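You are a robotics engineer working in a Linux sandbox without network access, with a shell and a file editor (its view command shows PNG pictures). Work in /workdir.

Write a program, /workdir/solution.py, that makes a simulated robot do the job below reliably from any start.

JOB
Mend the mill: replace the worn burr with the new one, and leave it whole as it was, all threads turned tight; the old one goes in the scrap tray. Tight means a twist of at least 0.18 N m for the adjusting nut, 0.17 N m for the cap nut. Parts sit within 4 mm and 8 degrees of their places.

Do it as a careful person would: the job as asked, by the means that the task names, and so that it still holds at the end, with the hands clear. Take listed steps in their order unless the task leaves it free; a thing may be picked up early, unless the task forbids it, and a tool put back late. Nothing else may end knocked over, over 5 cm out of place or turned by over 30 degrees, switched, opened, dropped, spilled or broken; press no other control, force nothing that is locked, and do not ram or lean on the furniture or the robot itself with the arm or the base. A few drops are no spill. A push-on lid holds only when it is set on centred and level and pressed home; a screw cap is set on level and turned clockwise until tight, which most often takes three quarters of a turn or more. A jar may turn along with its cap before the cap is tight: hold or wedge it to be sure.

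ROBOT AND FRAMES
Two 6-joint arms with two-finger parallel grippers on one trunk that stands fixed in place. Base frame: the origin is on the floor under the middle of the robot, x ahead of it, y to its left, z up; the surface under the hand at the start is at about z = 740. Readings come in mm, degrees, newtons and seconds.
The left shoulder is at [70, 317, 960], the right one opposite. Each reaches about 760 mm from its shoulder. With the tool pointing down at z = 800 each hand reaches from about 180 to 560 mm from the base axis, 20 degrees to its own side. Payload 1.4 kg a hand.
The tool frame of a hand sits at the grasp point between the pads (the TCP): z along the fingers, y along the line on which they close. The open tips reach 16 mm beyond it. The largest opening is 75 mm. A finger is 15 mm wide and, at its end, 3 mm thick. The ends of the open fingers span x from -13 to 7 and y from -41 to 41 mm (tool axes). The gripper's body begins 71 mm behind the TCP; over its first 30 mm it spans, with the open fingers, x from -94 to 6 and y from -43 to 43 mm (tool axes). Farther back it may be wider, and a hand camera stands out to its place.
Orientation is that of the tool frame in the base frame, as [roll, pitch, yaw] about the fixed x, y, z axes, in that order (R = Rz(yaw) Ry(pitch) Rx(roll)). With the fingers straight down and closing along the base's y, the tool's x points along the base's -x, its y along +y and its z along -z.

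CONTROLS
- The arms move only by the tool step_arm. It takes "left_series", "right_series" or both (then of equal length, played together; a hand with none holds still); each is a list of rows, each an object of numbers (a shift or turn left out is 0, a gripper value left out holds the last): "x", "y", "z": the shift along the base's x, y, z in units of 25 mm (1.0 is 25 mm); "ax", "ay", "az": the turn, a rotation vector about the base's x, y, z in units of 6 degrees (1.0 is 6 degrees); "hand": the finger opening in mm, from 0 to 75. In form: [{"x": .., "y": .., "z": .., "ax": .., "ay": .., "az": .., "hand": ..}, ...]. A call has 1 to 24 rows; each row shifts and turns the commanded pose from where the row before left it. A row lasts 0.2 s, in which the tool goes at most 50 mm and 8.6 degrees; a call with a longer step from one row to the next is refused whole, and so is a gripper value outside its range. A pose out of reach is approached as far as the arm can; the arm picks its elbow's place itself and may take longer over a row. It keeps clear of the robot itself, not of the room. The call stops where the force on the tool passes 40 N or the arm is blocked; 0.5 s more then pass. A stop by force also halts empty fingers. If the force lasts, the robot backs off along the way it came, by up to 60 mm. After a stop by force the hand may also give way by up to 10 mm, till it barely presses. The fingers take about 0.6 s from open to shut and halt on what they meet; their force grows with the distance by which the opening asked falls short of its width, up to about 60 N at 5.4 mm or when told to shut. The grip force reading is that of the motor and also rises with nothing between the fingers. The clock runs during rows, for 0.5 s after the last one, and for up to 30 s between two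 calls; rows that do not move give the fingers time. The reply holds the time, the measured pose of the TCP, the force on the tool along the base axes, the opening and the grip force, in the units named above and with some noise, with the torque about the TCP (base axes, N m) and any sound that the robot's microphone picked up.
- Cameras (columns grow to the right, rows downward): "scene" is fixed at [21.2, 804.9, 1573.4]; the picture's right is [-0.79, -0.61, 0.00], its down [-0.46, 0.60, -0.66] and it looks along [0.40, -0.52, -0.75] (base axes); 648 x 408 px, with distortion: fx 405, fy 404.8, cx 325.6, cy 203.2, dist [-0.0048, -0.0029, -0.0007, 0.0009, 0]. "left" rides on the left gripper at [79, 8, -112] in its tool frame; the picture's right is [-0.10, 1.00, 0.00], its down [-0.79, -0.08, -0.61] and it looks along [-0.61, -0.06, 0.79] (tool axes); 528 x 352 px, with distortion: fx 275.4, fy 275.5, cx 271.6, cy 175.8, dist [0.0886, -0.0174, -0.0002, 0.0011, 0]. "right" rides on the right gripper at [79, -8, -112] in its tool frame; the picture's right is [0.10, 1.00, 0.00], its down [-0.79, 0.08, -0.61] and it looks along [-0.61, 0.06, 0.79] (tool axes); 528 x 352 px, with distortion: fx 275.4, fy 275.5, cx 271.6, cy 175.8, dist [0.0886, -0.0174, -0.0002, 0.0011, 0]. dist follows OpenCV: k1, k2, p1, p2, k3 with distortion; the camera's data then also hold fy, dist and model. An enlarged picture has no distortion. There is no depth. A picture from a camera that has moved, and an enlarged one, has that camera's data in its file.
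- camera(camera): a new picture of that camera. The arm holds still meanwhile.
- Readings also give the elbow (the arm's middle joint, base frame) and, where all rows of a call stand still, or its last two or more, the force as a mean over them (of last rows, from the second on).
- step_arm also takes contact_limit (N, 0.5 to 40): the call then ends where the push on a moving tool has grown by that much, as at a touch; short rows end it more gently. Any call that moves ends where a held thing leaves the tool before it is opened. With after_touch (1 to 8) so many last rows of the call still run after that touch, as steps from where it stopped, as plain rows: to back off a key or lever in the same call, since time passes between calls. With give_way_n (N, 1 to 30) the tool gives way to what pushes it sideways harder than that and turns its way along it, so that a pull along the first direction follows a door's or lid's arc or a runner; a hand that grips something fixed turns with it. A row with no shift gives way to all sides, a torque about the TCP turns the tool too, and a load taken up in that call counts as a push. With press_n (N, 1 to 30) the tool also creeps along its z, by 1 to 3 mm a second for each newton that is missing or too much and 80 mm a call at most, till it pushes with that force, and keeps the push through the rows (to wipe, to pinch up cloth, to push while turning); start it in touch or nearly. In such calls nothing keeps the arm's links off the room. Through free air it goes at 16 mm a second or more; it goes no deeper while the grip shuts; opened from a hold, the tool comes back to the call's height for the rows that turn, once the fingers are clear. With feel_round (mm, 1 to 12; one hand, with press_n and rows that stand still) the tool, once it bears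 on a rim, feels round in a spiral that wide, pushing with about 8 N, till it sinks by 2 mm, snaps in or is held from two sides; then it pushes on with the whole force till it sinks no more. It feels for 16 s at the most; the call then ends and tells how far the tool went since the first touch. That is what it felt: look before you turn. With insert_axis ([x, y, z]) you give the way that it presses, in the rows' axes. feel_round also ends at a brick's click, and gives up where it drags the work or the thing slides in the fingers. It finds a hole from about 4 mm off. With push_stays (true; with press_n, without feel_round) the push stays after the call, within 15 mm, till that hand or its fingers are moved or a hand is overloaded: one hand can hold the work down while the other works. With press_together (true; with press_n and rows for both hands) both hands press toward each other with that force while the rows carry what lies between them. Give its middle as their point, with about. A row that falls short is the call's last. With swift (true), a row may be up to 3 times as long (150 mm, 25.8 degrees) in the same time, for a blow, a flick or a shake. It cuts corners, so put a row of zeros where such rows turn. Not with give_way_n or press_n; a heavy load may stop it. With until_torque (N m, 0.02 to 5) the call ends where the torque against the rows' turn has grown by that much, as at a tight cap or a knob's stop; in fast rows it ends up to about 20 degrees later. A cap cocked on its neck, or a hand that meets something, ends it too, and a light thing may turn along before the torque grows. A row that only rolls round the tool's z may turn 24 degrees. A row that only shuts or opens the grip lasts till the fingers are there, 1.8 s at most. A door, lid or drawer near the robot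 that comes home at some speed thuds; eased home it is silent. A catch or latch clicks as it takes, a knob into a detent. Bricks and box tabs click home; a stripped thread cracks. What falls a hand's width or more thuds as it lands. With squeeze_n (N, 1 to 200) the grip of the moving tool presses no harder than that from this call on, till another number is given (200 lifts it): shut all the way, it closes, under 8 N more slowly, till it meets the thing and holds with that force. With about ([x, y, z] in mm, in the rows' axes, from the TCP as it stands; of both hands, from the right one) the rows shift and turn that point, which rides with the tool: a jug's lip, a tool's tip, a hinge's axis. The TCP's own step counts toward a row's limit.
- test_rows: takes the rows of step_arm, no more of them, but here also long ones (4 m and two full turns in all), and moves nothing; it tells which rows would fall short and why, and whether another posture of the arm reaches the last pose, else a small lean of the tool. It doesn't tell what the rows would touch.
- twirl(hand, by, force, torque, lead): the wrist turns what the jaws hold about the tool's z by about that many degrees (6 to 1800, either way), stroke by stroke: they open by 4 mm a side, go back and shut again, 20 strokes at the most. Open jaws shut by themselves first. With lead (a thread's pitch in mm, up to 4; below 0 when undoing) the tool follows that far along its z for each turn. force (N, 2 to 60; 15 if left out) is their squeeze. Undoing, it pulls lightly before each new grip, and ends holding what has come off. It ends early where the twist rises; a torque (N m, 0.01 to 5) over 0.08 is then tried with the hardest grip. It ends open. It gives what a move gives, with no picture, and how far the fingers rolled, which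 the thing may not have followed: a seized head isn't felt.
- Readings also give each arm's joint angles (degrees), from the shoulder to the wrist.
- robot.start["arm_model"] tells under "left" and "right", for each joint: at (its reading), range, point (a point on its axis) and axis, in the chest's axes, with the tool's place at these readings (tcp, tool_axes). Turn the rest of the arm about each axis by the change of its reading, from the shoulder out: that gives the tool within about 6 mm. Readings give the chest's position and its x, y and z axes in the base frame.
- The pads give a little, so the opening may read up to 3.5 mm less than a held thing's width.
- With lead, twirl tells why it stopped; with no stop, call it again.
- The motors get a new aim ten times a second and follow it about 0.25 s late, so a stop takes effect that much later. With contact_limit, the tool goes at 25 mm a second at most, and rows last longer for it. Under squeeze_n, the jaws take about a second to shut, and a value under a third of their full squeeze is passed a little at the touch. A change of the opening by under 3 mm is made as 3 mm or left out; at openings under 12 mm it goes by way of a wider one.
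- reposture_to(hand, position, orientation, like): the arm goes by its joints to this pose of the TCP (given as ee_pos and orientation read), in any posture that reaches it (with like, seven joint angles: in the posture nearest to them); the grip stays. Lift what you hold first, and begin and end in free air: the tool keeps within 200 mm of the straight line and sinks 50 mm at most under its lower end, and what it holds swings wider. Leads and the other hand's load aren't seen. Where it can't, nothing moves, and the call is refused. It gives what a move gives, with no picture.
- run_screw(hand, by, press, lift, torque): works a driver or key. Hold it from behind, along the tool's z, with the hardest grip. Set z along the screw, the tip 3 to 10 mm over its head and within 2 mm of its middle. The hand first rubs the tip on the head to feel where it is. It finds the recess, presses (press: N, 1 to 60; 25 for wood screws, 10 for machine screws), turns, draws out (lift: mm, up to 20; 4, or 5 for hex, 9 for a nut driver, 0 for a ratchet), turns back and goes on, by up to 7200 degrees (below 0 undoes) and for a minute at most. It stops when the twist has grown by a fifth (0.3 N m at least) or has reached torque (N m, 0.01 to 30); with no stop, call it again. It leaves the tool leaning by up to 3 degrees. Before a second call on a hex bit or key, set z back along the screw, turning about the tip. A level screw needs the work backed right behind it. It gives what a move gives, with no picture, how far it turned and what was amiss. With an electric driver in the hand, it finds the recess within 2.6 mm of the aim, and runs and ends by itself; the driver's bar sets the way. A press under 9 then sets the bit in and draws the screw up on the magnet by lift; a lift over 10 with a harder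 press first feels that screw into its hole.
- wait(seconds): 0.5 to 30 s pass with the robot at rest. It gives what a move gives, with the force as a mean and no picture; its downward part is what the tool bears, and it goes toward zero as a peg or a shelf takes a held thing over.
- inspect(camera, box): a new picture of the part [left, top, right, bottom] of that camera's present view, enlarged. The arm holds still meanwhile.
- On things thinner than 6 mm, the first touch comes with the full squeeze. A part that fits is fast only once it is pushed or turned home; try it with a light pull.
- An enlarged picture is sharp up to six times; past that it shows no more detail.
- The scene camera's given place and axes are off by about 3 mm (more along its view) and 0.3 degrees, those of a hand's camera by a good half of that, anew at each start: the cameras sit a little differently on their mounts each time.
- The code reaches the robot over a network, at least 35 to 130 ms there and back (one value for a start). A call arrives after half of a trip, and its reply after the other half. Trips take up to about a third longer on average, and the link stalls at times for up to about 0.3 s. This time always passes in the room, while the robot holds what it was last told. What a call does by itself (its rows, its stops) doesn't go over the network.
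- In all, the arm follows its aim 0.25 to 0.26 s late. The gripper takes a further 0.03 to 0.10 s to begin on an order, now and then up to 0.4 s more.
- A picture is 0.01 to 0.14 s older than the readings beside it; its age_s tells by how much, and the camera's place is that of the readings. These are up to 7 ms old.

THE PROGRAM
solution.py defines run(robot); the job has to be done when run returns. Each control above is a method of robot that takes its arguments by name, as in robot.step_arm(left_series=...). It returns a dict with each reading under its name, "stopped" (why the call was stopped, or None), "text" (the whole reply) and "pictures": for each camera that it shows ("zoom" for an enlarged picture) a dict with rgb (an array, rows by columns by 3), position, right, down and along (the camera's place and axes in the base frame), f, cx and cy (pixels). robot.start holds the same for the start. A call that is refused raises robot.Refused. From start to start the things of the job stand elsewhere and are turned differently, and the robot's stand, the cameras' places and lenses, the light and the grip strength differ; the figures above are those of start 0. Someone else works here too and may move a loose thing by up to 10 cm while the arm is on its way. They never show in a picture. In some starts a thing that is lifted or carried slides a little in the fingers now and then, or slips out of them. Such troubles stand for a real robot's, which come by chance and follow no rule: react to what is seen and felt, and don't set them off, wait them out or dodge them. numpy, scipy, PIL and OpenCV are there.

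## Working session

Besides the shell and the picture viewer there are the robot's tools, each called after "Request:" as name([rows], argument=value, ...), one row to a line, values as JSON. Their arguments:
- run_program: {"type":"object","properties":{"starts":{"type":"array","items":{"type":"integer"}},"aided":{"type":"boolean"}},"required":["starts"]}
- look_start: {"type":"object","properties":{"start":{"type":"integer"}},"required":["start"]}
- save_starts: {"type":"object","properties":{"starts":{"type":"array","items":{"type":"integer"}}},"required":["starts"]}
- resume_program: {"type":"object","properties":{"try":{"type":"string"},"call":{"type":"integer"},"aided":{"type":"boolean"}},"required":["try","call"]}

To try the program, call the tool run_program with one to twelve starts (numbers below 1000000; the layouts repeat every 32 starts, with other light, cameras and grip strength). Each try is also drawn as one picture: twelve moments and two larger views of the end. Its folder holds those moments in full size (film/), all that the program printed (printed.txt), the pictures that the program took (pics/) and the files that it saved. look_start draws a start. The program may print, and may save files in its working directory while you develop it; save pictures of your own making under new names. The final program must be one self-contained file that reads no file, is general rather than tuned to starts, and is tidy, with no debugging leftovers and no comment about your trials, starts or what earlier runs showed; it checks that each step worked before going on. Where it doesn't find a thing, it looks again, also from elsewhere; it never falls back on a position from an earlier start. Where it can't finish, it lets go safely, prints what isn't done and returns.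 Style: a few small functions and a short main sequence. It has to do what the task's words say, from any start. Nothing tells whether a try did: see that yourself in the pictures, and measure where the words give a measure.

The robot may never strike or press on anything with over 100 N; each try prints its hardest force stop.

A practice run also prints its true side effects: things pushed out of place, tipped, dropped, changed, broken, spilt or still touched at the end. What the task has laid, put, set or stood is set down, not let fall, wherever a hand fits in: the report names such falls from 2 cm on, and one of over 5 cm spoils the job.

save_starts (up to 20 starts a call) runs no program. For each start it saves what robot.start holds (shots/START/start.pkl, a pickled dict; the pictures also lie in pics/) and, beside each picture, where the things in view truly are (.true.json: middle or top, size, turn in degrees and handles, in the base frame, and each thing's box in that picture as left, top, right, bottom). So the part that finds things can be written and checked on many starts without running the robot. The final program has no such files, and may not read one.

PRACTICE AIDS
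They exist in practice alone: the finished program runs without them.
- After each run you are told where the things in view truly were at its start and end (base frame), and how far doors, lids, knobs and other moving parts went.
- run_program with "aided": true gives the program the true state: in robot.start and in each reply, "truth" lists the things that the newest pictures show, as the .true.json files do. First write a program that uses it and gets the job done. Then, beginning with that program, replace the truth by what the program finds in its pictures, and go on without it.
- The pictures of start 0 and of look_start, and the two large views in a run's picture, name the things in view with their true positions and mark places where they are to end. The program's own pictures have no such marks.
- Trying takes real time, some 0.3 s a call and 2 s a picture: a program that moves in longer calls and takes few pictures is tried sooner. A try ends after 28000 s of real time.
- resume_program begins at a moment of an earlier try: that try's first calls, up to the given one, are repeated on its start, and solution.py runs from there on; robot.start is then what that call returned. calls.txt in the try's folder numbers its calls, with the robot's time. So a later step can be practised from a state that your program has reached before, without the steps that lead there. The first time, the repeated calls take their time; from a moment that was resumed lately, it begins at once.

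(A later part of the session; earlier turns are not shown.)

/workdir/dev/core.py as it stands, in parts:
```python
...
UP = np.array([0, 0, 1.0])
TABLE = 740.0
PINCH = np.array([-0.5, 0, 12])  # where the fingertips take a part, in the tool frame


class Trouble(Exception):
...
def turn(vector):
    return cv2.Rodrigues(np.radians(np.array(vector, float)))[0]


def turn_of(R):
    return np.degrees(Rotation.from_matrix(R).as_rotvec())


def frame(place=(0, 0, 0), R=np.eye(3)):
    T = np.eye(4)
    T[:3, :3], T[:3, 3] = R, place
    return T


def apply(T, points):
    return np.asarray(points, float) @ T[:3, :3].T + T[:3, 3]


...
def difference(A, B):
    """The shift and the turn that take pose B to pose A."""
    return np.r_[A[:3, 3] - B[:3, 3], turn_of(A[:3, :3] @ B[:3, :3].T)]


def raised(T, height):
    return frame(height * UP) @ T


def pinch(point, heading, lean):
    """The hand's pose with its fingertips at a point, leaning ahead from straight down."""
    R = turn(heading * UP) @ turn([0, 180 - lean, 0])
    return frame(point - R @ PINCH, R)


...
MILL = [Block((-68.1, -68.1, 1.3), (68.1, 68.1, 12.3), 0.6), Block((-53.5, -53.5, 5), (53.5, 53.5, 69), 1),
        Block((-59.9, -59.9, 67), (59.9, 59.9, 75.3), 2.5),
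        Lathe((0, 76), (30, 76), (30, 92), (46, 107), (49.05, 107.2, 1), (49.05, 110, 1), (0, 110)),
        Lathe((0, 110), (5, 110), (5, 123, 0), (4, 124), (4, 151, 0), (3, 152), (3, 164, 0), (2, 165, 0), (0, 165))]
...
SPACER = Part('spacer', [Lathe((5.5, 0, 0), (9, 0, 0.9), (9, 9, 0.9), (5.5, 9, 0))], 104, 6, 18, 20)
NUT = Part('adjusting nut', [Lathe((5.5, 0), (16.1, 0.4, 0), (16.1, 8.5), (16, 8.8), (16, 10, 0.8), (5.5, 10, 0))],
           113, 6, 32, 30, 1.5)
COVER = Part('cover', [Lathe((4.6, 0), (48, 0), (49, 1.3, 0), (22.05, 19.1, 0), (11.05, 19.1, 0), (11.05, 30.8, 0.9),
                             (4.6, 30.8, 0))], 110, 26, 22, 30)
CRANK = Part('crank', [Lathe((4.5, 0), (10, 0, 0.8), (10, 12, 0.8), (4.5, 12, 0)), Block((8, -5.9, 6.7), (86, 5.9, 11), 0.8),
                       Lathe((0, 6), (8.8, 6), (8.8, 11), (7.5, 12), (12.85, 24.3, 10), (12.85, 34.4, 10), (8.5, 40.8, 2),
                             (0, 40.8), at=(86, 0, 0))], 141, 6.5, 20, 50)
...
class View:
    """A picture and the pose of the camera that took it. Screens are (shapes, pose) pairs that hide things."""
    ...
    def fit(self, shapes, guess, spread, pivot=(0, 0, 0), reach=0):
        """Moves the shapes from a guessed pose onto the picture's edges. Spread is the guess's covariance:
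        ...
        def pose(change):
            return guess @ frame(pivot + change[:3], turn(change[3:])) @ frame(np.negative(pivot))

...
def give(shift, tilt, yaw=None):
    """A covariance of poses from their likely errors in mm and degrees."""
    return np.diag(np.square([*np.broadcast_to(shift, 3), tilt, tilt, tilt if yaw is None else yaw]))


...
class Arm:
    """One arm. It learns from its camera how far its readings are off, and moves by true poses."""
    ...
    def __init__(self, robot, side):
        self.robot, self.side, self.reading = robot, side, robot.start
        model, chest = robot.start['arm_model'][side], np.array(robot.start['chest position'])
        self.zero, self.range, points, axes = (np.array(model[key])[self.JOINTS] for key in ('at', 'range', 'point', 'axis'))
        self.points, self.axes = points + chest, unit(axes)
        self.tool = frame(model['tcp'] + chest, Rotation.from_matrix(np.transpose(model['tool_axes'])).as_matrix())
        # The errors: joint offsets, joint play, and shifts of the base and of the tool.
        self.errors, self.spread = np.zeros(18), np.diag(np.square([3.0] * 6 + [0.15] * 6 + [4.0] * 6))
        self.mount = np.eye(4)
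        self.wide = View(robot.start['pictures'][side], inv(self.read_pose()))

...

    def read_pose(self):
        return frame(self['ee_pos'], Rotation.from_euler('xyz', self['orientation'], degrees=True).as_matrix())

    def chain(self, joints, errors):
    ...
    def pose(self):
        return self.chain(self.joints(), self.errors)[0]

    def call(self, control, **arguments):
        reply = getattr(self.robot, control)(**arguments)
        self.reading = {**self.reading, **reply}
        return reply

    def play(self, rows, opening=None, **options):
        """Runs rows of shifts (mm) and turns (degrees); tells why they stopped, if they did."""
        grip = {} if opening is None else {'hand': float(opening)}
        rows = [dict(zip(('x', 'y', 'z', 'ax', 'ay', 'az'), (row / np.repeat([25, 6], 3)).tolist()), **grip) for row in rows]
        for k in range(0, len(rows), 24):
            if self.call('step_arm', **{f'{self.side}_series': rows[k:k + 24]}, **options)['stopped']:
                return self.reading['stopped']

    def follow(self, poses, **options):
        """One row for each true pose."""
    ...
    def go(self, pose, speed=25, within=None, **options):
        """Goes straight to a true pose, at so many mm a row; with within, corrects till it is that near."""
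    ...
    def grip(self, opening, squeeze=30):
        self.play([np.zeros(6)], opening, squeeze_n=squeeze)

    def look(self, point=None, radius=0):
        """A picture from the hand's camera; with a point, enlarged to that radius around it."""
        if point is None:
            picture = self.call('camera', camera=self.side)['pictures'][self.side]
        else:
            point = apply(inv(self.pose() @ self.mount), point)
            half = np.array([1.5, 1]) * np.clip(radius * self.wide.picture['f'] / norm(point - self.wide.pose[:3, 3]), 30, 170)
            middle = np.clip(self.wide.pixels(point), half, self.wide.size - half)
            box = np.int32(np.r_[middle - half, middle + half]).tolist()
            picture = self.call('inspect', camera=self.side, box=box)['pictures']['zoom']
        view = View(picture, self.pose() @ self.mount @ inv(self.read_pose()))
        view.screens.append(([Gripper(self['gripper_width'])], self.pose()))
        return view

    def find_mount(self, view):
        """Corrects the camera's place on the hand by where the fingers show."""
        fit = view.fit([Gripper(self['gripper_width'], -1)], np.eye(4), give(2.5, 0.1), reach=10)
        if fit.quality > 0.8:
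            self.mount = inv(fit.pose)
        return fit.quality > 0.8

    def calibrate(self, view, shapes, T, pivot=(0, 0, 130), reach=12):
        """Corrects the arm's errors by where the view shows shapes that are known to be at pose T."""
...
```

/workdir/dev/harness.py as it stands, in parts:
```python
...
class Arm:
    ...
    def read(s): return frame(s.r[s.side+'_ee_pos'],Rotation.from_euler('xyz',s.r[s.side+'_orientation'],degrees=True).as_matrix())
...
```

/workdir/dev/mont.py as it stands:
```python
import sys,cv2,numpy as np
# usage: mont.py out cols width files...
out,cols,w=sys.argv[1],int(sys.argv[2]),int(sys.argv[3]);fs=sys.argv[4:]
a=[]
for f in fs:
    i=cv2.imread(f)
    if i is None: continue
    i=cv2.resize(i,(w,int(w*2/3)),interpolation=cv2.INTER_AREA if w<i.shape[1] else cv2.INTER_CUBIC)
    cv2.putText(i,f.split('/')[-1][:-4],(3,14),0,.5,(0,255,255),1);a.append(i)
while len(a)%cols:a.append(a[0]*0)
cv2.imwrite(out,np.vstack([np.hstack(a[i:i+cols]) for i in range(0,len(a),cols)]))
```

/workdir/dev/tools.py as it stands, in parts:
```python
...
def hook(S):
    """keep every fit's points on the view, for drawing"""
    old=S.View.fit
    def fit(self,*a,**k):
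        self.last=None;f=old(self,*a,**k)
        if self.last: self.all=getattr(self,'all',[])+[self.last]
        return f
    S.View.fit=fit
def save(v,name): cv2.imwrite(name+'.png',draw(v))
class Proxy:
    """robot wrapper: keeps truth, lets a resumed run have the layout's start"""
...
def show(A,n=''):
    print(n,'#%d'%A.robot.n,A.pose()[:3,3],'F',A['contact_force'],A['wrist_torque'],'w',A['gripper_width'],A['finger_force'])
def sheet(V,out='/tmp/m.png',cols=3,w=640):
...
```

```bash
cd /workdir/runs/013_start14; head -52 printed.txt; python3 ../../dev/mont.py /tmp/m.png 4 480 c0.png cz.png b60.png b0.png h1.png m1.png m_141.png h_141.png m_99.png h_99.png h_78.png h_71.png
```

```text
True [-1.48 -0.56  0.74]
0 q 0.87 [ 1.07  5.86  1.31  3.47  2.4  -1.04] [0.23 0.22 0.38 0.16 0.2  0.28]
1 q 0.85 [ 0.15  0.45  0.63  0.14 -0.03 -0.05] [0.27 0.22 0.41 0.12 0.14 0.25]
2 q 0.94 [-1.72 -2.39 -0.55 -0.06 -0.05 -0.05] [0.1  0.25 0.3  0.16 0.1  0.23]
3 q 0.93 [-0.35  1.95  0.35  0.13 -0.26  0.09] [0.29 0.1  0.34 0.11 0.15 0.22]
4 q 0.87 [-2.53 -0.35 -0.25 -0.11  0.04  0.16] [0.23 0.14 0.57 0.12 0.14 0.18]
5 q 0.93 [ 1.69 -1.26  0.49  0.11 -0.1  -0.32] [0.28 0.24 0.34 0.1  0.1  0.19]
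6 q 0.89 [ 0.09 -0.31 -0.21 -0.06  0.   -0.03] [0.2  0.17 0.3  0.09 0.1  0.16]
[-1.65 -0.05  0.76  0.35 -4.06  0.54 -0.09  0.01  0.01  0.01  0.04  0.01  2.78  4.25  0.47 -0.31 -1.7  -1.2 ]
zoom q 0.94 [ 0.1   0.47 -0.09  0.08 -0.04  0.03] [0.1  0.08 0.14 0.06 0.07 0.1 ]
burr 0.8636363636363636 [418.63  29.7  742.76] [-0.39  0.26 57.3 ]
burr 0.8713235294117647 [418.08  29.53 742.68] [-0.48  0.47 57.3 ]
at #29 [414.75  31.93 775.41] F [ 0.6  0.  -0.5] [-0.02 -0.02  0.04] w 33.6 0.1
[ 0.58 -0.1   0.24  0.06  0.14  0.09]
burr 0.8622950819672132 [417.34  28.69 743.18] [-0.54  0.46 57.3 ]
gripped #31 [414.56  32.21 777.09] F [-1.1  1.   0.2] [-0.03 -0.01  0.01] w 16.8 16.9
held [-0.81 -0.94 13.05]
  held q 0.90 [ 0.37  0.81 -0.02 -0.02  0.02 -0.  ] [-0.58 -0.08 13.01] [0.1  0.09 0.13 0.16 0.16 0.01]
  held q 0.90 [-0.33  0.7   0.16  0.29  0.06  0.  ] [ 0.07  0.24 12.69] [0.1  0.09 0.13 0.16 0.16 0.01]
  mill q 0.92 [-1.5   1.56  0.16  0.08  0.01  0.31]
  mill q 0.89 [ 0.79 -1.17  0.04 -0.05 -0.06 -0.14]
over foot [  1.1    1.04 168.37] tilt [-0.02 -0.11] F [ 2.3 -1.5 -0.5] ([428.0, 183.0, 921.0], -127.0, 0, [908.0, 934.0]) # 46
over foot [  0.12  -0.19 169.31] tilt [-0.04  0.1 ] F [-0.9  0.3 -0.7] ([428.0, 182.0, 922.0], -126.0, 0, [909.0, 935.0]) # 53
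  mill q 0.93 [ 0.47 -0.29 -0.    0.01 -0.04 -0.08]
  held q 0.86 [-0.02 -0.58  0.13  0.03  0.25  0.  ] [-0.31 -0.21 12.65] [0.11 0.1  0.14 0.16 0.18 0.01]
162 foot [  2.04  -0.45 165.13] tilt [-0.16  0.27] F [ 0.8 -0.3  1.1] ([429.0, 182.0, 918.0], -126.0, 0, [904.0, 931.0]) # 56
  mill q 0.93 [-0.22 -0.13  0.08  0.02  0.04 -0.04]
  held q 0.90 [-0.66 -0.1  -0.63 -0.03 -0.05  0.  ] [ 0.28 -0.71 13.14] [0.1  0.09 0.13 0.15 0.17 0.01]
155 foot [ -0.82   1.38 155.48] tilt [ 0.07 -0.08] F [ 4.6 -2.   1.3] ([427.0, 184.0, 908.0], -126.0, 0, [895.0, 921.0]) # 59
  mill q 0.96 [-0.07  0.14 -0.48 -0.04 -0.    0.07]
  held q 0.89 [ 0.7   0.72 -0.56  0.03 -0.08  0.  ] [ 0.35  0.29 13.7 ] [0.1  0.09 0.13 0.16 0.17 0.01]
148 foot [ -0.85  -0.65 148.81] tilt [-0.28  0.02] F [ 5.8 -1.5  0.9] ([427.0, 182.0, 901.0], -127.0, 0, [888.0, 914.0]) # 62
  mill q 0.93 [ 0.03 -0.15  0.18  0.03  0.03 -0.03]
  held q 0.89 [-0.09 -0.51  1.01 -0.21 -0.05  0.  ] [-0.15 -0.16 12.79] [0.11 0.1  0.14 0.16 0.18 0.01]
141 foot [  0.67  -0.65 141.82] tilt [-0.43  0.16] F [0.  0.2 1.3] ([428.0, 181.0, 894.0], -127.0, 0, [881.0, 907.0]) # 65
  mill q 0.97 [-0.17  0.37 -0.16  0.02 -0.02  0.08]
  held q 0.80 [ 0.27 -0.32 -0.    0.05 -0.03  0.  ] [-0.56 -0.23 12.9 ] [0.12 0.11 0.16 0.2  0.21 0.01]
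134 foot [ -0.35  -0.15 132.51] tilt [ 0.37 -0.08] F [-4.8  1.  -1.3] ([427.0, 182.0, 885.0], -127.0, 1, [872.0, 898.0]) # 68
  mill q 0.95 [ 0.41 -0.93  0.69  0.06  0.01 -0.15]
  held q 0.75 [ 0.28  0.69  0.06  0.1   0.13 -0.  ] [-0.35  0.48 12.79] [0.13 0.12 0.17 0.24 0.25 0.01]
127 foot [  0.32   0.29 126.38] tilt [ 0.26 -0.08] F [ 4.  -1.3  0.5] ([427.0, 182.0, 879.0], -127.0, 0, [866.0, 892.0]) # 71
  mill q 0.95 [-0.11  0.13 -0.34 -0.02  0.02  0.03]
  held q 0.67 [-0.53 -0.47  0.32 -0.14 -0.15 -0.  ] [-0.33 -0.22 12.46] [0.15 0.13 0.18 0.26 0.26 0.01]
120 foot [ -0.52  -0.08 121.54] tilt [-0.06  0.03] F [0.4 1.  0.3] ([427.0, 182.0, 874.0], -127.0, 0, [861.0, 887.0]) # 74
  mill q 0.94 [ 0.37 -0.16 -0.33  0.02  0.03 -0.08]
  held q 0.70 [ 0.12  0.89  0.2  -0.27 -0.43  0.  ] [ 0.09  0.53 12.15] [0.15 0.14 0.19 0.26 0.28 0.01]
113 foot [ -0.32   0.54 114.47] tilt [-0.56  0.16] F [-2.1  0.9  1.2] ([427.0, 182.0, 866.0], -127.0, 0, [853.0, 879.0]) # 77
  mill q 0.95 [-0.24  0.04 -0.   -0.04 -0.01  0.07]
  held q 0.71 [ 0.11 -0.18 -0.04  0.06  0.19  0.  ] [-0.09  0.47 12.24] [0.14 0.13 0.18 0.24 0.25 0.01]
106 foot [ -0.74   0.1  105.36] tilt [ 0.18 -0.05] F [-5.9  3.5 -0.9] ([427.0, 182.0, 857.0], -127.0, 1, [844.0, 870.0]) # 80
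  mill q 0.96 [ 0.07 -0.    0.21  0.03 -0.02  0.01]
  held q 0.76 [-0.6  -0.01  0.26 -0.14 -0.16 -0.  ] [ 0.29  0.07 11.87] [0.13 0.12 0.18 0.19 0.2  0.01]
```

View /tmp/m.png

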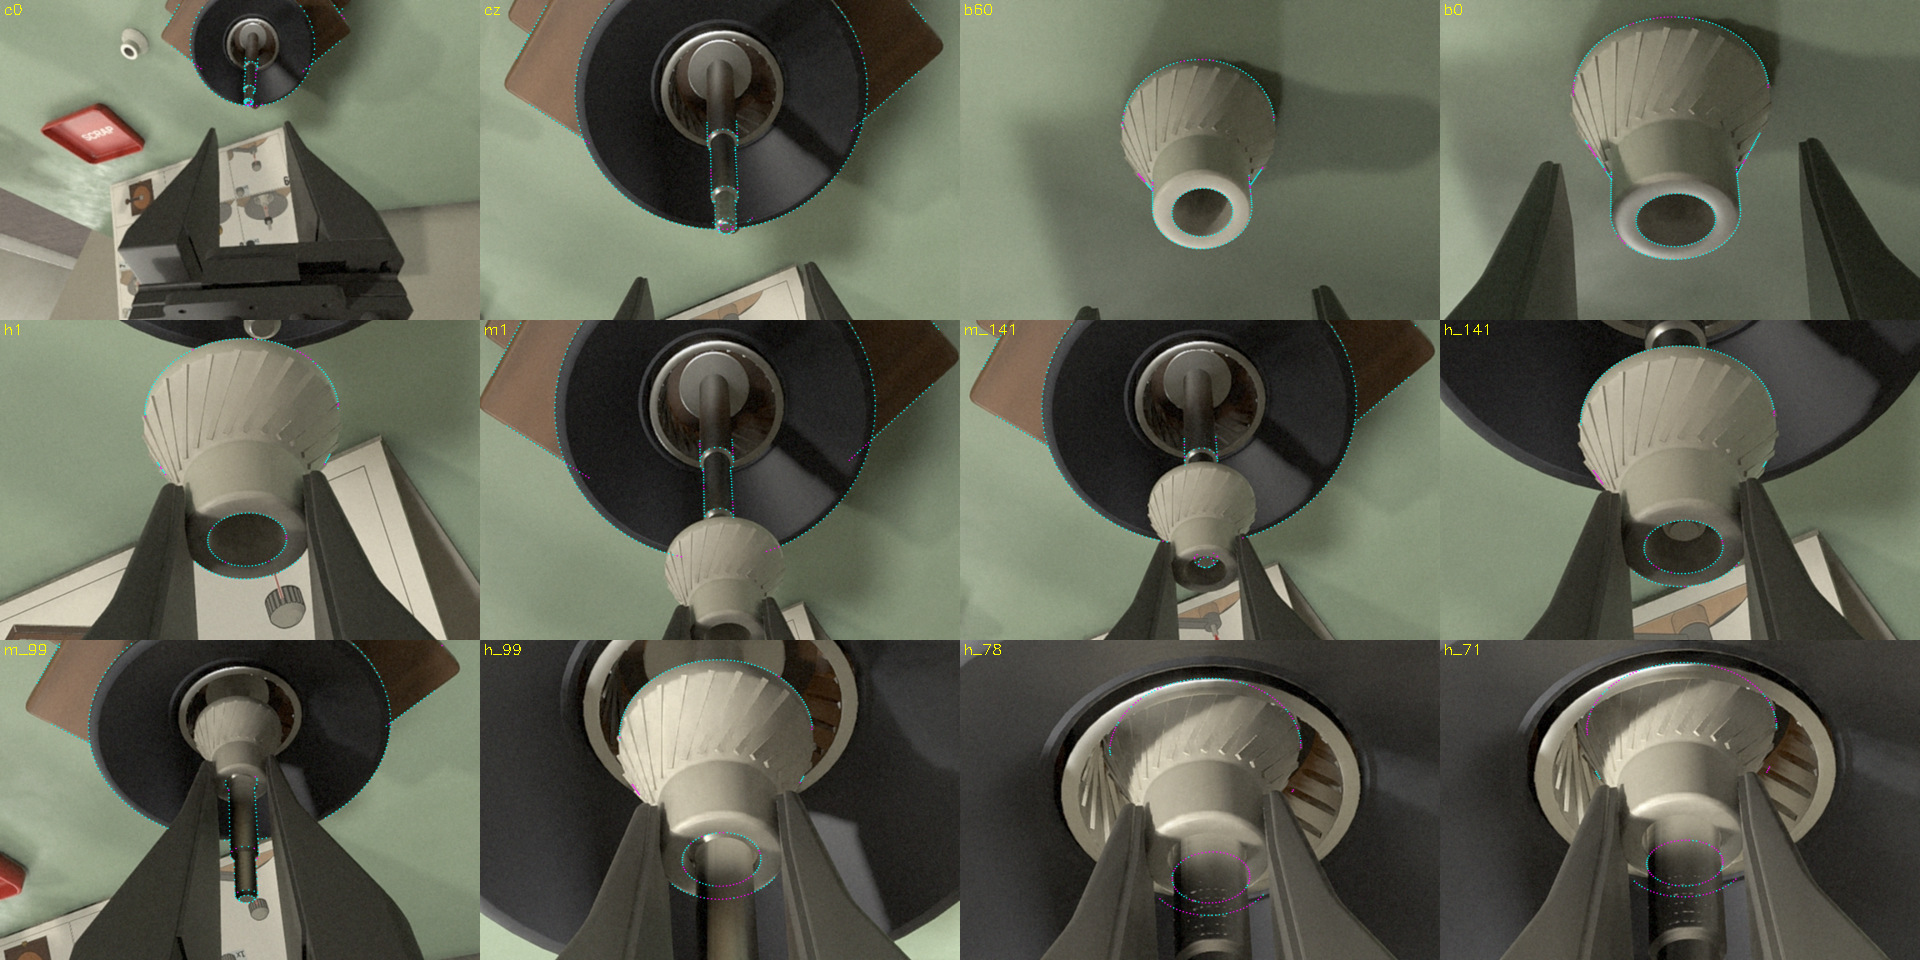

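```bash
cd /workdir; cat runs/013_start14/pics/$(ls runs/013_start14/pics | grep zoom.json | tail -1); cat > solution.py <<'E'
import sys;sys.path.insert(0,'/workdir/dev')
import core;from core import *;from tools import *
hook(core)
def run(robot):
    robot=Proxy(robot,14);A=Arm(robot,'left');print(A.find_mount(A.wide),A.mount[:3,3])
    M=frame([427,182,740],turn([0,0,-64]));m=M[:3,3];y0=-18
    A.call('wait',seconds=.5)
    A.go(pinch(m+[0,0,200],y0,15),opening=40)
    C=A.wide.pose
    rng=np.random.default_rng(0)
    for k in range(10):
        d=rng.normal(size=3)*(2 if k>3 else 10)
        T0=A.read_pose();A.play([np.r_[d,0,0,0]]);T=A.read_pose();o=[difference(T,T0)[:3]];t=A.reading['time']
        for j in range(2):
            r=robot.camera(camera='left');p=r['pictures']['left'];o.append(difference(View(p).pose@inv(C),T)[:3]);
        A.call('wait',seconds=1);o.append(difference(A.read_pose(),T)[:3])
        A.call('wait',seconds=3);o.append(difference(A.read_pose(),T)[:3])
        print(d,*o,p['age_s'],r['taken'],t)
    print(r['text'],{k:v for k,v in p.items() if k!='rgb'})
    r=robot.inspect(camera='left',box=[100,20,250,120]);print(r['text'],{k:v for k,v in r['pictures']['zoom'].items() if k!='rgb'})
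    r=robot.test_rows(left_series=[{'x':4},{'x':4},{'x':4}]);print(r)
E
```

```text
{"position": [326.4, 215.8, 942.0], "right": [0.4204, 0.9025, 0.0938], "down": [0.5133, -0.3217, 0.7956], "along": [0.7482, -0.2863, -0.5985], "f": 1140.6, "cx": 250.3, "cy": 315.8, "age_s": 0.021}
```

Request:
resume_program(try="011_start14", call=1116, aided=false)

```text
start 14: the program ran to its end; ended at 1227 s after 54 calls; force stops 0; side effects: none; picture: runs/014_start14/film.png
truly, at the start (base frame, mm): coffee mill middle [427.0, 182.0, 822.0], turned -64.0 degrees; grounds drawer middle [412.0, 175.0, 772.0], turned -64.0 degrees; burr middle [417.0, 31.0, 753.0], turned -149.0 degrees; copper hopper cover middle [427.0, 182.0, 865.0], turned -64.0 degrees; crank handle middle [446.0, 142.0, 901.0], turned -64.0 degrees; cap nut middle [427.0, 182.0, 903.0], turned -64.0 degrees; scrap top [524.0, -142.0, 744.0], turned 93.0 degrees; scrap tray middle [524.0, -142.0, 751.0], turned 93.0 degrees; leaflet middle [731.0, -34.0, 873.0], turned -83.0 degrees
truly, at the end (base frame, mm): coffee mill middle [427.0, 182.0, 822.0], turned -64.0 degrees; grounds drawer middle [413.0, 175.0, 772.0], turned -64.0 degrees; grinding ring middle [428.0, 182.0, 824.0], turned -64.0 degrees; burr middle [417.0, 31.0, 753.0], turned -149.0 degrees; copper hopper cover middle [281.0, 436.0, 755.0], turned -16.0 degrees; crank handle middle [454.0, 415.0, 760.0], turned 20.0 degrees; adjusting nut middle [341.0, 391.0, 745.0], turned -60.0 degrees; worn burr middle [304.0, 257.0, 753.0], turned -46.0 degrees; scrap top [524.0, -142.0, 744.0], turned 93.0 degrees; scrap tray middle [524.0, -142.0, 751.0], turned 93.0 degrees; leaflet middle [731.0, -34.0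, 873.0], turned -83.0 degrees
True [-1.48 -0.56  0.74]
[ 1.26 -1.32  6.4 ] [ 3.  -1.7  5.7] [ 0.29 -0.16  0.26] [ 0.37 -0.07  0.13] [ 0.1  0.  -0.2] [ 0.1 -0.1 -0.1] 0.025  1163.1
[ 1.05 -5.36  3.62] [ 0.4 -6.1  3.9] [ 0.38 -0.04  0.43] [ 0.38 -0.04  0.43] [0.  0.  0.1] [ 0.1 -0.2  0.2] 0.04  1169.5
[13.04  9.47 -7.04] [11.3  6.2 -8. ] [ 0.06 -0.31  0.22] [ 0.07 -0.3   0.22] [0.  0.1 0.1] [0.1 0.1 0.2] 0.035  1175.9
[-12.65  -6.23   0.41] [-11.2  -4.4  -1.7] [ 0.44 -0.18  0.05] [ 0.43 -0.19  0.04] [-0.2 -0.1 -0.2] [-0.3 -0.2 -0.2] 0.017  1182.3
[-4.65 -0.44 -2.49] [-4.6 -0.3 -1.5] [ 0.35 -0.22 -0.02] [ 0.34 -0.22 -0.03] [-0.1  0.  -0.2] [-0.2  0.  -0.2] 0.032  1188.7
[-1.46 -1.09 -0.63] [-1.2 -0.5 -0.6] [ 0.11 -0.9   0.47] [ 0.11 -0.91  0.47] [-0.5 -0.8  0.3] [-0.5 -0.8  0.3] 0.047  1195.1
[ 0.82  2.09 -0.26] [ 0.2  0.9 -2. ] [ 0.29 -0.22  0.68] [ 0.29 -0.22  0.67] [0.  0.1 0. ] [-0.1  0.1  0. ] 0.019  1201.5
[ 2.73 -1.33  0.7 ] [ 0.8 -1.5  0.9] [0.53 0.23 0.76] [0.65 0.46 0.78] [0.5 0.4 0.5] [0.5 0.6 0.8] 0.034  1207.9
[ 1.81  0.19 -1.49] [0.9 0.2 0.3] [ 0.45 -0.33  0.3 ] [ 0.45 -0.33  0.3 ] [0.1 0.  0. ] [0.2 0.  0.1] 0.026  1214.3
[-1.84 -0.92  0.44] [0.  0.3 0.3] [ 0.37 -0.89  0.09] [ 0.37 -0.85  0.07] [-0.1 -0.5 -0.2] [-0.2 -0.5 -0.2] 0.041  1220.8
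taken {'position': array([ 324.3,  215.3, 1039.1]), 'right': array([0.4 , 0.92, 0.02]), 'down': array([ 0.55, -0.25,  0.8 ]), 'along': array([ 0.74, -0.3 , -0.6 ]), 'f': 275.4, 'cx': 271.6, 'cy': 175.8, 'fy': 275.5, 'dist': array([ 0.09, -0.02, -0.  ,  0.  ,  0.  ]), 'model': 'radial', 'age_s': 0.041}
3.62 times; it has an f, cx and cy of its own {'position': array([ 324.3,  215.3, 1039.1]), 'right': array([0.4 , 0.92, 0.02]), 'down': array([ 0.55, -0.25,  0.8 ]), 'along': array([ 0.74, -0.3 , -0.6 ]), 'f': 998.1, 'cx': 603.7, 'cy': 550.0, 'age_s': 0.042}
{'stopped': None, 'text': 'left hand would fall short: row 2, 3 (row 2: joint 4 at its end (1 is at the shoulder); short by 77.0 mm and 0.0 degrees; no clear posture reaches the last pose from here)', 'left hand would fall short': 'row 2, 3 (row 2: joint 4 at its end (1 is at the shoulder); short by 77.0 mm and 0.0 degrees; no clear posture reaches the last pose from here)', 'pictures': {}}
```

```bash
cd /workdir; python3 - <<'E'
s=open('dev/core.py').read()
s=s.replace("""        view = View(picture, self.pose() @ self.mount @ inv(self.read_pose()))
""","""        view = View(picture)
        self.read = view.pose @ inv(self.wide.pose)
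        view.pose = self.pose() @ self.mount @ self.wide.pose
""")
s=s.replace("""        self.robot, self.side, self.reading = robot, side, robot.start
""","""        self.robot, self.side = robot, side
        self.note(robot.start)
""")
s=s.replace("""    def read_pose(self):
        return frame(self['ee_pos'], Rotation.from_euler('xyz', self['orientation'], degrees=True).as_matrix())
""","""    def note(self, reading):
        self.reading = reading
        self.read = frame(self['ee_pos'], Rotation.from_euler('xyz', self['orientation'], degrees=True).as_matrix())
""")
s=s.replace("""        reply = getattr(self.robot, control)(**arguments)
        self.reading = {**self.reading, **reply}
        return reply""","""        self.note(getattr(self.robot, control)(**arguments))
        return self.reading""")
s=s.replace("self.call('camera', camera=self.side)","self.robot.camera(camera=self.side)").replace("self.call('inspect', camera=self.side, box=box)","self.robot.inspect(camera=self.side, box=box)")
s=s.replace("self.read_pose()","self.read")
open('dev/core.py','w').write(s)
E
cat >> dev/tools.py <<'E'
def boot(robot,core,side='left',shot=14,M=None,errors=None):
    robot=Proxy(robot,shot);A=core.Arm(robot,side);A.find_mount(A.wide);A.call('wait',seconds=.5)
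    A.errors[:]=[-1.65,-0.05,0.76,0.35,-4.06,0.54,0,0,0,0,0,0,2.78,4.25,0.47,-0.31,-1.7,-1.2];A.spread[:6,:6]*=.01;A.spread[12:,12:]*=.1
    return robot,A
E
cat > solution.py <<'E'
import sys;sys.path.insert(0,'/workdir/dev')
import core;from core import *;from tools import *
hook(core)
def run(robot):
    robot,A=boot(robot,core)
    M=frame([427,182,740],turn([0,0,-64]));m=M[:3,3];y0=-18
    A.grip(28);A.go(pinch(m+[0,0,200],y0,15),speed=8);v=A.look(m+[0,0,130],55);print(A.calibrate(v,MILL,M).quality);save(v,'a')
    A.go(pinch([380,300,960],0,15))
    def row(d): return dict(zip(('x','y','z','ax','ay','az'),(d/np.repeat([25,6],3)).tolist()))
    for y,hd in((300,0),(150,-40),(0,-55),(-100,-60),(450,30),(600,60),(300,60),(300,-60),(0,0)):
      for lean in (15,0):
        o=[]
        for x in(180,220,260,300):
            a=pinch([x,y,900],hd,lean);b=pinch([x,y,746],hd,lean)
            t=robot.test_rows(left_series=[row(difference(a,A.read)),row(difference(b,a))])['text'];o.append(t)
        print(y,hd,lean,[t[t.find('('):][:110] if 'short' in t else 'ok' for t in o])
E
```

```text
(no output)
```

Request:
resume_program(try="013_start14", call=1211, aided=true)

```text
start 14: the program ran to its end; ended at 1255 s after 77 calls; force stops 0; side effects: none; picture: runs/015_start14/film.png
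truly, at the start (base frame, mm): coffee mill middle [427.0, 182.0, 822.0], turned -64.0 degrees; grounds drawer middle [412.0, 175.0, 772.0], turned -64.0 degrees; burr middle [417.0, 31.0, 753.0], turned -149.0 degrees; copper hopper cover middle [427.0, 182.0, 865.0], turned -64.0 degrees; crank handle middle [446.0, 142.0, 901.0], turned -64.0 degrees; cap nut middle [427.0, 182.0, 903.0], turned -64.0 degrees; scrap top [524.0, -142.0, 744.0], turned 93.0 degrees; scrap tray middle [524.0, -142.0, 751.0], turned 93.0 degrees; leaflet middle [731.0, -34.0, 873.0], turned -83.0 degrees
truly, at the end (base frame, mm): coffee mill middle [427.0, 182.0, 822.0], turned -64.0 degrees; grounds drawer middle [413.0, 175.0, 772.0], turned -64.0 degrees; grinding ring middle [428.0, 182.0, 824.0], turned -64.0 degrees; burr middle [427.0, 182.0, 831.0], turned -126.0 degrees; spacer sleeve middle [258.0, 326.0, 744.0], turned -45.0 degrees; copper hopper cover middle [281.0, 436.0, 755.0], turned -16.0 degrees; crank handle middle [454.0, 415.0, 760.0], turned 20.0 degrees; adjusting nut middle [341.0, 391.0, 745.0], turned -60.0 degrees; cap nut middle [335.0, 326.0, 750.0], turned -56.0 degrees; worn burr middle [304.0, 257.0, 753.0], turned -46.0 degrees; scrap top [524.0, -142.0, 744.0], turned 93.0 degrees; scrap tray middle [524.0, -142.0, 751.0], turned 93.0 degrees; leaflet middle [731.0, -34.0, 873.0], turned -83.0 degrees
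meet the robot's body; short by 119.0 mm and 0.0 degrees; no clear posture reaches the l", "(row 2: the arm would meet the robot's body; short by 23.0 mm and 0.0 degrees; no clear posture reaches the la", 'ok', 'ok']
0 -55 0 ["(row 2: the arm would meet the robot's body; short by 117.0 mm and 0.0 degrees; no clear posture reaches the l", 'ok', 'ok', 'ok']
-100 -60 15 ["(row 2: the arm would meet the robot's body; short by 118.0 mm and 0.0 degrees; no clear posture reaches the l", "(row 2: the arm would meet the robot's body; short by 21.0 mm and 0.0 degrees; no clear posture reaches the la", 'ok', 'ok']
-100 -60 0 ["(row 2: the arm would meet the robot's body; short by 117.0 mm and 0.0 degrees; no clear posture reaches the l", 'ok', 'ok', '(row 1: joint 4 at its end (1 is at the shoulder); short by 19.0 mm and 3.0 degrees; another posture of the ar']
450 30 15 ["(row 2: the arm would meet the robot's body; short by 45.0 mm and 0.0 degrees; no clear posture reaches the la", "(row 2: the arm would meet the robot's body; short by 23.0 mm and 0.0 degrees; no clear posture reaches the la", "(row 2: the arm would meet the robot's body; short by 23.0 mm and 0.0 degrees; no clear posture reaches the la", 'ok']
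450 30 0 ['ok', 'ok', 'ok', 'ok']
600 60 15 ['ok', 'ok', 'ok', 'ok']
600 60 0 ['ok', 'ok', 'ok', 'ok']
300 60 15 ["(row 2: the arm would meet the robot's body; short by 119.0 mm and 0.0 degrees; no clear posture reaches the l", "(row 2: the arm would meet the robot's body; short by 23.0 mm and 0.0 degrees; no clear posture reaches the la", 'ok', 'ok']
300 60 0 ["(row 2: the arm would meet the robot's body; short by 117.0 mm and 0.0 degrees; no clear posture reaches the l", 'ok', 'ok', 'ok']
300 -60 15 ["(row 2: the arm would meet the robot's body; short by 119.0 mm and 0.0 degrees; no clear posture reaches the l", "(row 2: the arm would meet the robot's body; short by 23.0 mm and 0.0 degrees; no clear posture reaches the la", 'ok', 'ok']
300 -60 0 ["(row 2: the arm would meet the robot's body; short by 117.0 mm and 0.0 degrees; no clear posture reaches the l", 'ok', 'ok', 'ok']
0 0 15 ["(row 2: the arm would meet the robot's body; short by 77.0 mm and 0.0 degrees; no clear posture reaches the la", "(row 2: the arm would meet the robot's body; short by 23.0 mm and 0.0 degrees; no clear posture reaches the la", "(row 2: the arm would meet the robot's body; short by 23.0 mm and 0.0 degrees; no clear posture reaches the la", 'ok']
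0 0 0 ['ok', 'ok', 'ok', 'ok']
```

```bash
cd /workdir; sed -e "s/(row 2: the arm would meet the robot's body; short by/B/g" -e 's/mm and[^"]*//g' runs/015_start14/printed.txt | cut -c1-200; python3 - <<'E'
import pickle,numpy as np,sys,cv2
sys.path.insert(0,'/workdir/dev')
from core import *
np.set_printoptions(precision=2,suppress=True,linewidth=220)
for s in range(0,32,3):
    st=pickle.load(open(f'/workdir/shots/{s}/start.pkl','rb'))
    T=frame(st['left_ee_pos'],Rotation.from_euler('xyz',st['left_orientation'],degrees=True).as_matrix())
    v=View(st['pictures']['left'],inv(T));p=st['pictures']['scene']
    print(s,v.pose[:3,3],turn_of(v.pose[:3,:3]),v.picture['f'],'scene',p['position'],p['along'],p['f'],st['left_ee_pos'],st['right_ee_pos'])
print(st['arm_model']['left'])
E
```

```text
0.9314641744548287
300 0 15 ["(row 1: the arm would meet the robot's body; short by 59.0 ", "(row 1: the arm would meet the robot's body; short by 23.0 ", "B 120.0 ", 'ok']
300 0 0 ["(row 1: the arm would meet the robot's body; short by 23.0 ", "B 129.0 ", 'ok', 'ok']
150 -40 15 ["B 135.0 ", "B 23.0 ", "B 15.0 ", 'ok']
150 -40 0 ["B 116.0 ", 'ok', 'ok', 'ok']
0 -55 15 ["B 119.0 ", "B 23.0 ", 'ok', 'ok']
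0 -55 0 ["B 117.0 ", 'ok', 'ok', 'ok']
-100 -60 15 ["B 118.0 ", "B 21.0 ", 'ok', 'ok']
-100 -60 0 ["B 117.0 ", 'ok', 'ok', '(row 1: joint 4 at its end (1 is at the shoulder); short by 19.0 
450 30 15 ["B 45.0 ", "B 23.0 ", "B 23.0 ", 'ok']
450 30 0 ['ok', 'ok', 'ok', 'ok']
600 60 15 ['ok', 'ok', 'ok', 'ok']
600 60 0 ['ok', 'ok', 'ok', 'ok']
300 60 15 ["B 119.0 ", "B 23.0 ", 'ok', 'ok']
300 60 0 ["B 117.0 ", 'ok', 'ok', 'ok']
300 -60 15 ["B 119.0 ", "B 23.0 ", 'ok', 'ok']
300 -60 0 ["B 117.0 ", 'ok', 'ok', 'ok']
0 0 15 ["B 77.0 ", "B 23.0 ", "B 23.0 ", 'ok']
0 0 0 ['ok', 'ok', 'ok', 'ok']
0 [  80.08    9.12 -112.94] [-28.44 -31.39  91.75] 275.4 scene [  21.2  804.9 1573.4] [ 0.4  -0.52 -0.75] 405.0 [194.1, 625.8, 882.9] [396.8, -301.5, 883.9]
3 [  80.06    8.63 -112.76] [-28.49 -31.22  91.77] 275.4 scene [ -26.5  706.  1408.2] [ 0.59 -0.61 -0.53] 543.5 [397.1, 300.2, 883.5] [396.8, -302.1, 883.7]
6 [  78.36    8.95 -112.43] [-28.31 -31.3   91.77] 275.4 scene [-111.6  433.4 1897.8] [ 0.45 -0.38 -0.81] 543.5 [396.8, 299.6, 883.6] [397.2, -299.3, 883.7]
9 [  79.81    7.6  -112.68] [-28.47 -31.45  91.72] 275.4 scene [ 513.6  450.1 1631.7] [-0.19 -0.65 -0.74] 543.5 [398.0, 301.1, 883.9] [397.3, -299.0, 883.8]
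12 [  77.77    7.67 -112.84] [-28.5  -31.3   91.71] 275.4 scene [ 420.5 -521.5 1656.3] [ 0.03  0.61 -0.79] 543.5 [397.2, 299.6, 884.0] [397.7, -297.8, 884.0]
15 [  79.44    8.58 -112.57] [-28.43 -31.32  91.77] 275.4 scene [  50.4   44.9 1769. ] [ 0.33 -0.04 -0.94] 543.5 [397.1, 300.6, 884.0] [395.4, -299.7, 883.8]
18 [  79.5     6.79 -112.64] [-28.37 -31.41  91.76] 275.4 scene [-627.  1053.5 1723.8] [ 0.62 -0.57 -0.54] 543.5 [396.8, 301.9, 884.0] [397.1, -301.7, 883.7]
21 [  77.61    8.11 -112.65] [-28.44 -31.35  91.79] 275.4 scene [ -24.3   77.1 2031.7] [ 0.35 -0.07 -0.94] 543.5 [398.4, 300.7, 883.4] [396.5, -301.2, 883.6]
24 [  78.43    6.45 -112.81] [-28.45 -31.28  91.67] 275.4 scene [ 142.3    4.1 2089.4] [ 0.23 -0.   -0.97] 543.5 [395.6, 300.4, 892.8] [397.5, -299.7, 883.8]
27 [  78.49    8.93 -112.71] [-28.35 -31.32  91.8 ] 275.4 scene [  27.7 -327.  1671.5] [ 0.52  0.46 -0.72] 543.5 [397.1, 302.6, 883.8] [397.0, -298.0, 883.6]
30 [  78.08    8.73 -112.8 ] [-28.36 -31.37  91.73] 275.4 scene [ 128.4 -679.1 1870.8] [ 0.24  0.56 -0.79] 543.5 [396.5, 298.2, 884.1] [397.6, -298.5, 883.9]
{'at': [0.25, 26.74, 0.0, 93.43, 59.91, 89.76, -0.21], 'range': [[-148.0, 173.0], [-88.0, 118.0], [0.0, 0.0], [2.0, 175.0], [-88.0, 88.0], [2.0, 178.0], [-118.0, 118.0]], 'point': [[60.0, 300.0, -40.9], [80.0, 299.9, 0.0], [80.0, 299.9, 0.0], [198.8, 299.4, 235.8], [440.8, 298.3, 164.5], [480.1, 298.2, 90.4], [440.6, 298.2, 55.2]], 'axis': [[0.0, 0.0, -1.0], [0.0043, 1.0, 0.0], [0.0, 0.0, 0.0], [0.0043, 1.0, 0.0], [0.0043, 1.0, 0.0], [1.0, -0.0043, -0.0015], [0.0015, 0.0043, 1.0]], 'slides': [False, False, False, False, False, False, False], 'tcp': [396.4, 298.0, -75.8], 'tool_axes': [[-1.0, 0.008, 0.0015], [0.008, 1.0, -0.0043], [-0.0015, -0.0043, -1.0]]}
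```

```bash
cd /workdir; python3 - <<'E'
import pickle,numpy as np,sys,cv2
sys.path.insert(0,'/workdir/dev')
from core import *
np.set_printoptions(precision=2,suppress=True,linewidth=220)
def tool(st,h='left'): return frame(st[h+'_ee_pos'],Rotation.from_euler('xyz',st[h+'_orientation'],degrees=True).as_matrix())
for s in (7,14,21):
    log,T,st=pickle.load(open(f'/workdir/runs/006_start{s}/log.pkl','rb'))
    print(s,View(st['pictures']['left'],inv(tool(st))).pose[:3,3])
    l=log[0];print(type(l),l.keys() if isinstance(l,dict) else [type(x) for x in l])
    C=[]
    for l in log:
        r,p=(l['r'],l['pic']) if isinstance(l,dict) else ([x for x in l if isinstance(x,dict) and 'left_ee_pos' in x][0],[x for x in l if isinstance(x,dict) and 'rgb' in x][0])
        C.append(View(p,inv(tool(r))).pose[:3,3])
    print(np.median(C,0),np.std(C,0))
E
```

```text
7 [  80.06    7.63 -112.68]
<class 'dict'> dict_keys(['pic', 'r', 'tag', 'cam', 'truth'])
[  79.72    6.89 -112.75] [0.44 0.43 0.25]
14 [  79.4     6.61 -112.77]
<class 'dict'> dict_keys(['pic', 'r', 'tag', 'cam', 'truth'])
[  79.09    6.49 -112.79] [0.6  0.39 0.3 ]
21 [  77.61    8.11 -112.65]
<class 'dict'> dict_keys(['pic', 'r', 'tag', 'cam', 'truth'])
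[  77.75    8.37 -112.67] [0.43 0.62 0.3 ]
```

```bash
cd /workdir; python3 - <<'E'
import pickle,numpy as np,sys,cv2
sys.path.insert(0,'/workdir/dev')
from core import *
np.set_printoptions(precision=2,suppress=True,linewidth=220)
def tool(st,h='left'): return frame(st[h+'_ee_pos'],Rotation.from_euler('xyz',st[h+'_orientation'],degrees=True).as_matrix())
logs={s:pickle.load(open(f'/workdir/runs/006_start{s}/log.pkl','rb'))[0] for s in (7,14,21)}
for n in('008','010','011'): logs[n]=pickle.load(open(f'/workdir/runs/{n}_start14/log.pkl','rb'))
for s,log in logs.items():
    A=[];b=[]
    for l in log:
        if l.get('cam') not in(None,'left'): continue
        v=View(l['pic']);T=tool(l['r']);R=v.pose[:3,:3]@turn([-28.43,-31.33,91.76]).T
        A.append(np.c_[R,np.eye(3)]);b.append(v.pose[:3,3]-T[:3,3])
    A=np.vstack(A);b=np.concatenate(b)
    x=np.linalg.lstsq(A,b,rcond=None)[0];x1=np.linalg.lstsq(A[:,:3],b,rcond=None)[0]
    print(s,len(b)//3,x,(A@x-b).reshape(-1,3).std(0),x1,(A[:,:3]@x1-b).reshape(-1,3).std(0))
E
```

```text
7 29 [  78.89    7.79 -112.71   -1.07   -0.28    0.01] [0.2  0.24 0.24] [  79.51    7.05 -112.83] [0.27 0.49 0.25]
14 29 [  79.12    7.59 -112.71   -0.32   -1.22    0.28] [0.27 0.41 0.3 ] [  79.01    6.48 -112.98] [0.59 0.42 0.29]
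21 29 [  78.93    7.54 -112.62    1.46    0.35    0.35] [0.21 0.2  0.21] [  77.74    8.15 -112.77] [0.3  0.63 0.25]
008 70 [  78.92    7.64 -112.21   -0.73   -1.51    0.66] [0.29 0.42 0.2 ] [  79.28    6.65 -113.03] [0.65 0.74 0.2 ]
010 98 [  79.35    7.55 -110.68   -0.64   -1.34    2.31] [0.21 0.37 0.21] [  78.99    6.53 -113.05] [0.65 0.51 0.21]
011 55 [  78.9     7.8  -112.3    -0.63   -1.43    0.59] [0.22 0.27 0.27] [  79.1     6.54 -113.  ] [0.62 0.49 0.25]
```

```bash
cd /workdir; python3 - <<'E'
s=open('dev/core.py').read()
s=s.replace("""        self.robot, self.side = robot, side
        self.note(robot.start)
""","""        self.robot, self.side, self.sign = robot, side, 1 if side == 'left' else -1
        self.bias = np.zeros(3)
        self.note(robot.start)
        self.wide = View(robot.start['pictures'][side], inv(self.read))
        eye = EYE * [1, self.sign, 1]
        self.bias, self.wide.pose[:3, 3] = self.read[:3, :3] @ (self.wide.pose[:3, 3] - eye), eye
        self.note(robot.start)
""")
s=s.replace("""        self.wide = View(robot.start['pictures'][side], inv(self.read))

""","\n")
s=s.replace("self.read = frame(self['ee_pos'],","self.read = frame(self['ee_pos'] + self.bias,")
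s=s.replace("""in the tool frame
""","""in the tool frame
EYE = np.array([79, 7.6, -112.7])  # the left hand's camera, in the tool frame
""",1)
open('dev/core.py','w').write(s)
E
cat > dev/exp.py <<'E'
import sys;sys.path.insert(0,'/workdir/dev')
import core;from core import *;from tools import *
hook(core)
M=frame([427,182,740],turn([0,0,-64]));m=M[:3,3];y0=-18
NAMES={'spacer':'spacer sleeve','new burr':'burr','cover':'copper hopper cover','crank':'crank handle'}
class J:
    def __init__(s,robot): s.robot,s.A=boot(robot,core);s.n=0;s.P=None;s.stack=[]
    def sv(s,v,t): s.n+=1;save(v,'%02d%s'%(s.n,t))
    def size(s,P): return 55 if P is COVER else 24
    def take(s,P,X,hd,lean=15):
        A=s.A;s.P=P;c=np.array([0,0,P.hold*.7])
        A.go(pinch(X[:3,3]+[0,0,205],hd,lean),opening=P.width+14)
        for z in(P.hold+35,P.hold):
            G=pinch(X[:3,3]+[0,0,z],hd,lean);A.go(G,speed=25 if z>P.hold else 6,within=1.5)
            v=A.look(apply(X,c),s.size(P)+4);f=v.fit(P.shapes,X,give(5 if z>P.hold else 2,.4,3 if P is CRANK else .01),c,reach=60 if z>P.hold else 15);X=f.pose;print(P.name,'q %.2f'%f.quality,X[:3,3],X[:3,2]*57.3,s.robot.tr(NAMES.get(P.name,P.name)));s.sv(v,'t')
        G=pinch(X[:3,3]+[0,0,P.hold],hd,lean);A.go(G,speed=6,within=.8);print('miss',difference(G,A.pose()))
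        A.grip(0,P.squeeze);show(A,'gripped');s.H=inv(A.pose())@X;print('held',apply(s.H,[0,0,P.hold]))
        A.go(raised(A.pose(),50),speed=6);s.held()
        A.go(raised(A.pose(),150))
    def held(s):
        A,P=s.A,s.P
        v=A.look(apply(A.pose()@s.H,[0,0,P.hold*.7]),s.size(P));f=v.fit(P.shapes,A.pose()@s.H,give(1,2,3 if P is CRANK else .01),(0,0,P.hold),reach=15);s.H=inv(A.pose())@f.pose
        print('  held q %.2f'%f.quality,f.change,apply(s.H,[0,0,P.hold]),np.sqrt(np.diag(f.spread)));s.sv(v,'h')
    def mill(s,r=55):
        A=s.A;v=A.look(m+[0,0,120],r) if r else A.look()
        if s.P: v.screens.append((s.P.shapes,A.pose()@s.H))
        for P in s.stack: v.screens.append((P.shapes,raised(M,P.seat)))
        f=A.calibrate(v,MILL,M);print('  mill q %.2f'%f.quality,f.change);s.sv(v,'m')
    def aim(s,z,off=(0,0)):
        X=s.A.pose()@s.H;R=turn(np.degrees(np.cross(X[:3,2],UP)))@X[:3,:3]
        return frame(m+[*off,z],R)@inv(s.H)
    def rep(s,n=''):
        A=s.A;X=A.pose()@s.H;print(n,'foot',X[:3,3]-m,'tilt',X[:2,2]*57.3,'F',A['contact_force'],A['wrist_torque'],'w',A['gripper_width'],s.robot.tr(NAMES.get(s.P.name,s.P.name)),'#',s.robot.n)
    def arc(s,deg,dz=0,w=7,**k):
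        T=s.A.pose();n=int(abs(deg)/w)+1
        return s.A.follow([frame(m+[0,0,dz*t],turn([0,0,deg*t]))@frame(-m)@T for t in np.arange(1,n+1)/n],**k)
E
cat > solution.py <<'E'
import sys;sys.path.insert(0,'/workdir/dev')
from exp import *
def run(robot):
    j=J(robot);A=j.A;robot=j.robot
    A.go(pinch(m+[0,0,200],y0,15));j.mill();print(A.bias,A.mount[:3,3])
    for P,X,hd,yaw in((SPACER,(258,326),-60,0),(NUT,(341,391),15,45)):
        j.take(P,frame([*X,740]),hd)
        A.go(pinch(m+[0,0,190+P.hold],y0+yaw,15));j.held();j.mill()
        for z in(182,177,173,170,167):
            A.go(j.aim(z),speed=3);j.mill();j.rep(z)
        for z in(160,145,130,118,106,100) if P is SPACER else (160,145,130,124,120,117):
            A.go(j.aim(z),speed=3);j.mill();j.rep(z)
        if P is SPACER:
            A.grip(28);j.P=None;A.go(pinch(m+[0,0,200],y0,15),speed=8);j.mill();print(robot.tr('spacer sleeve'))
    print('CALL',robot.n)
    for k in range(3): j.arc(-30,-.12);j.mill();j.rep('turn')
    A.go(raised(A.pose(),10),speed=2);j.mill();j.rep('pull')
E
```

```text
(no output)
```

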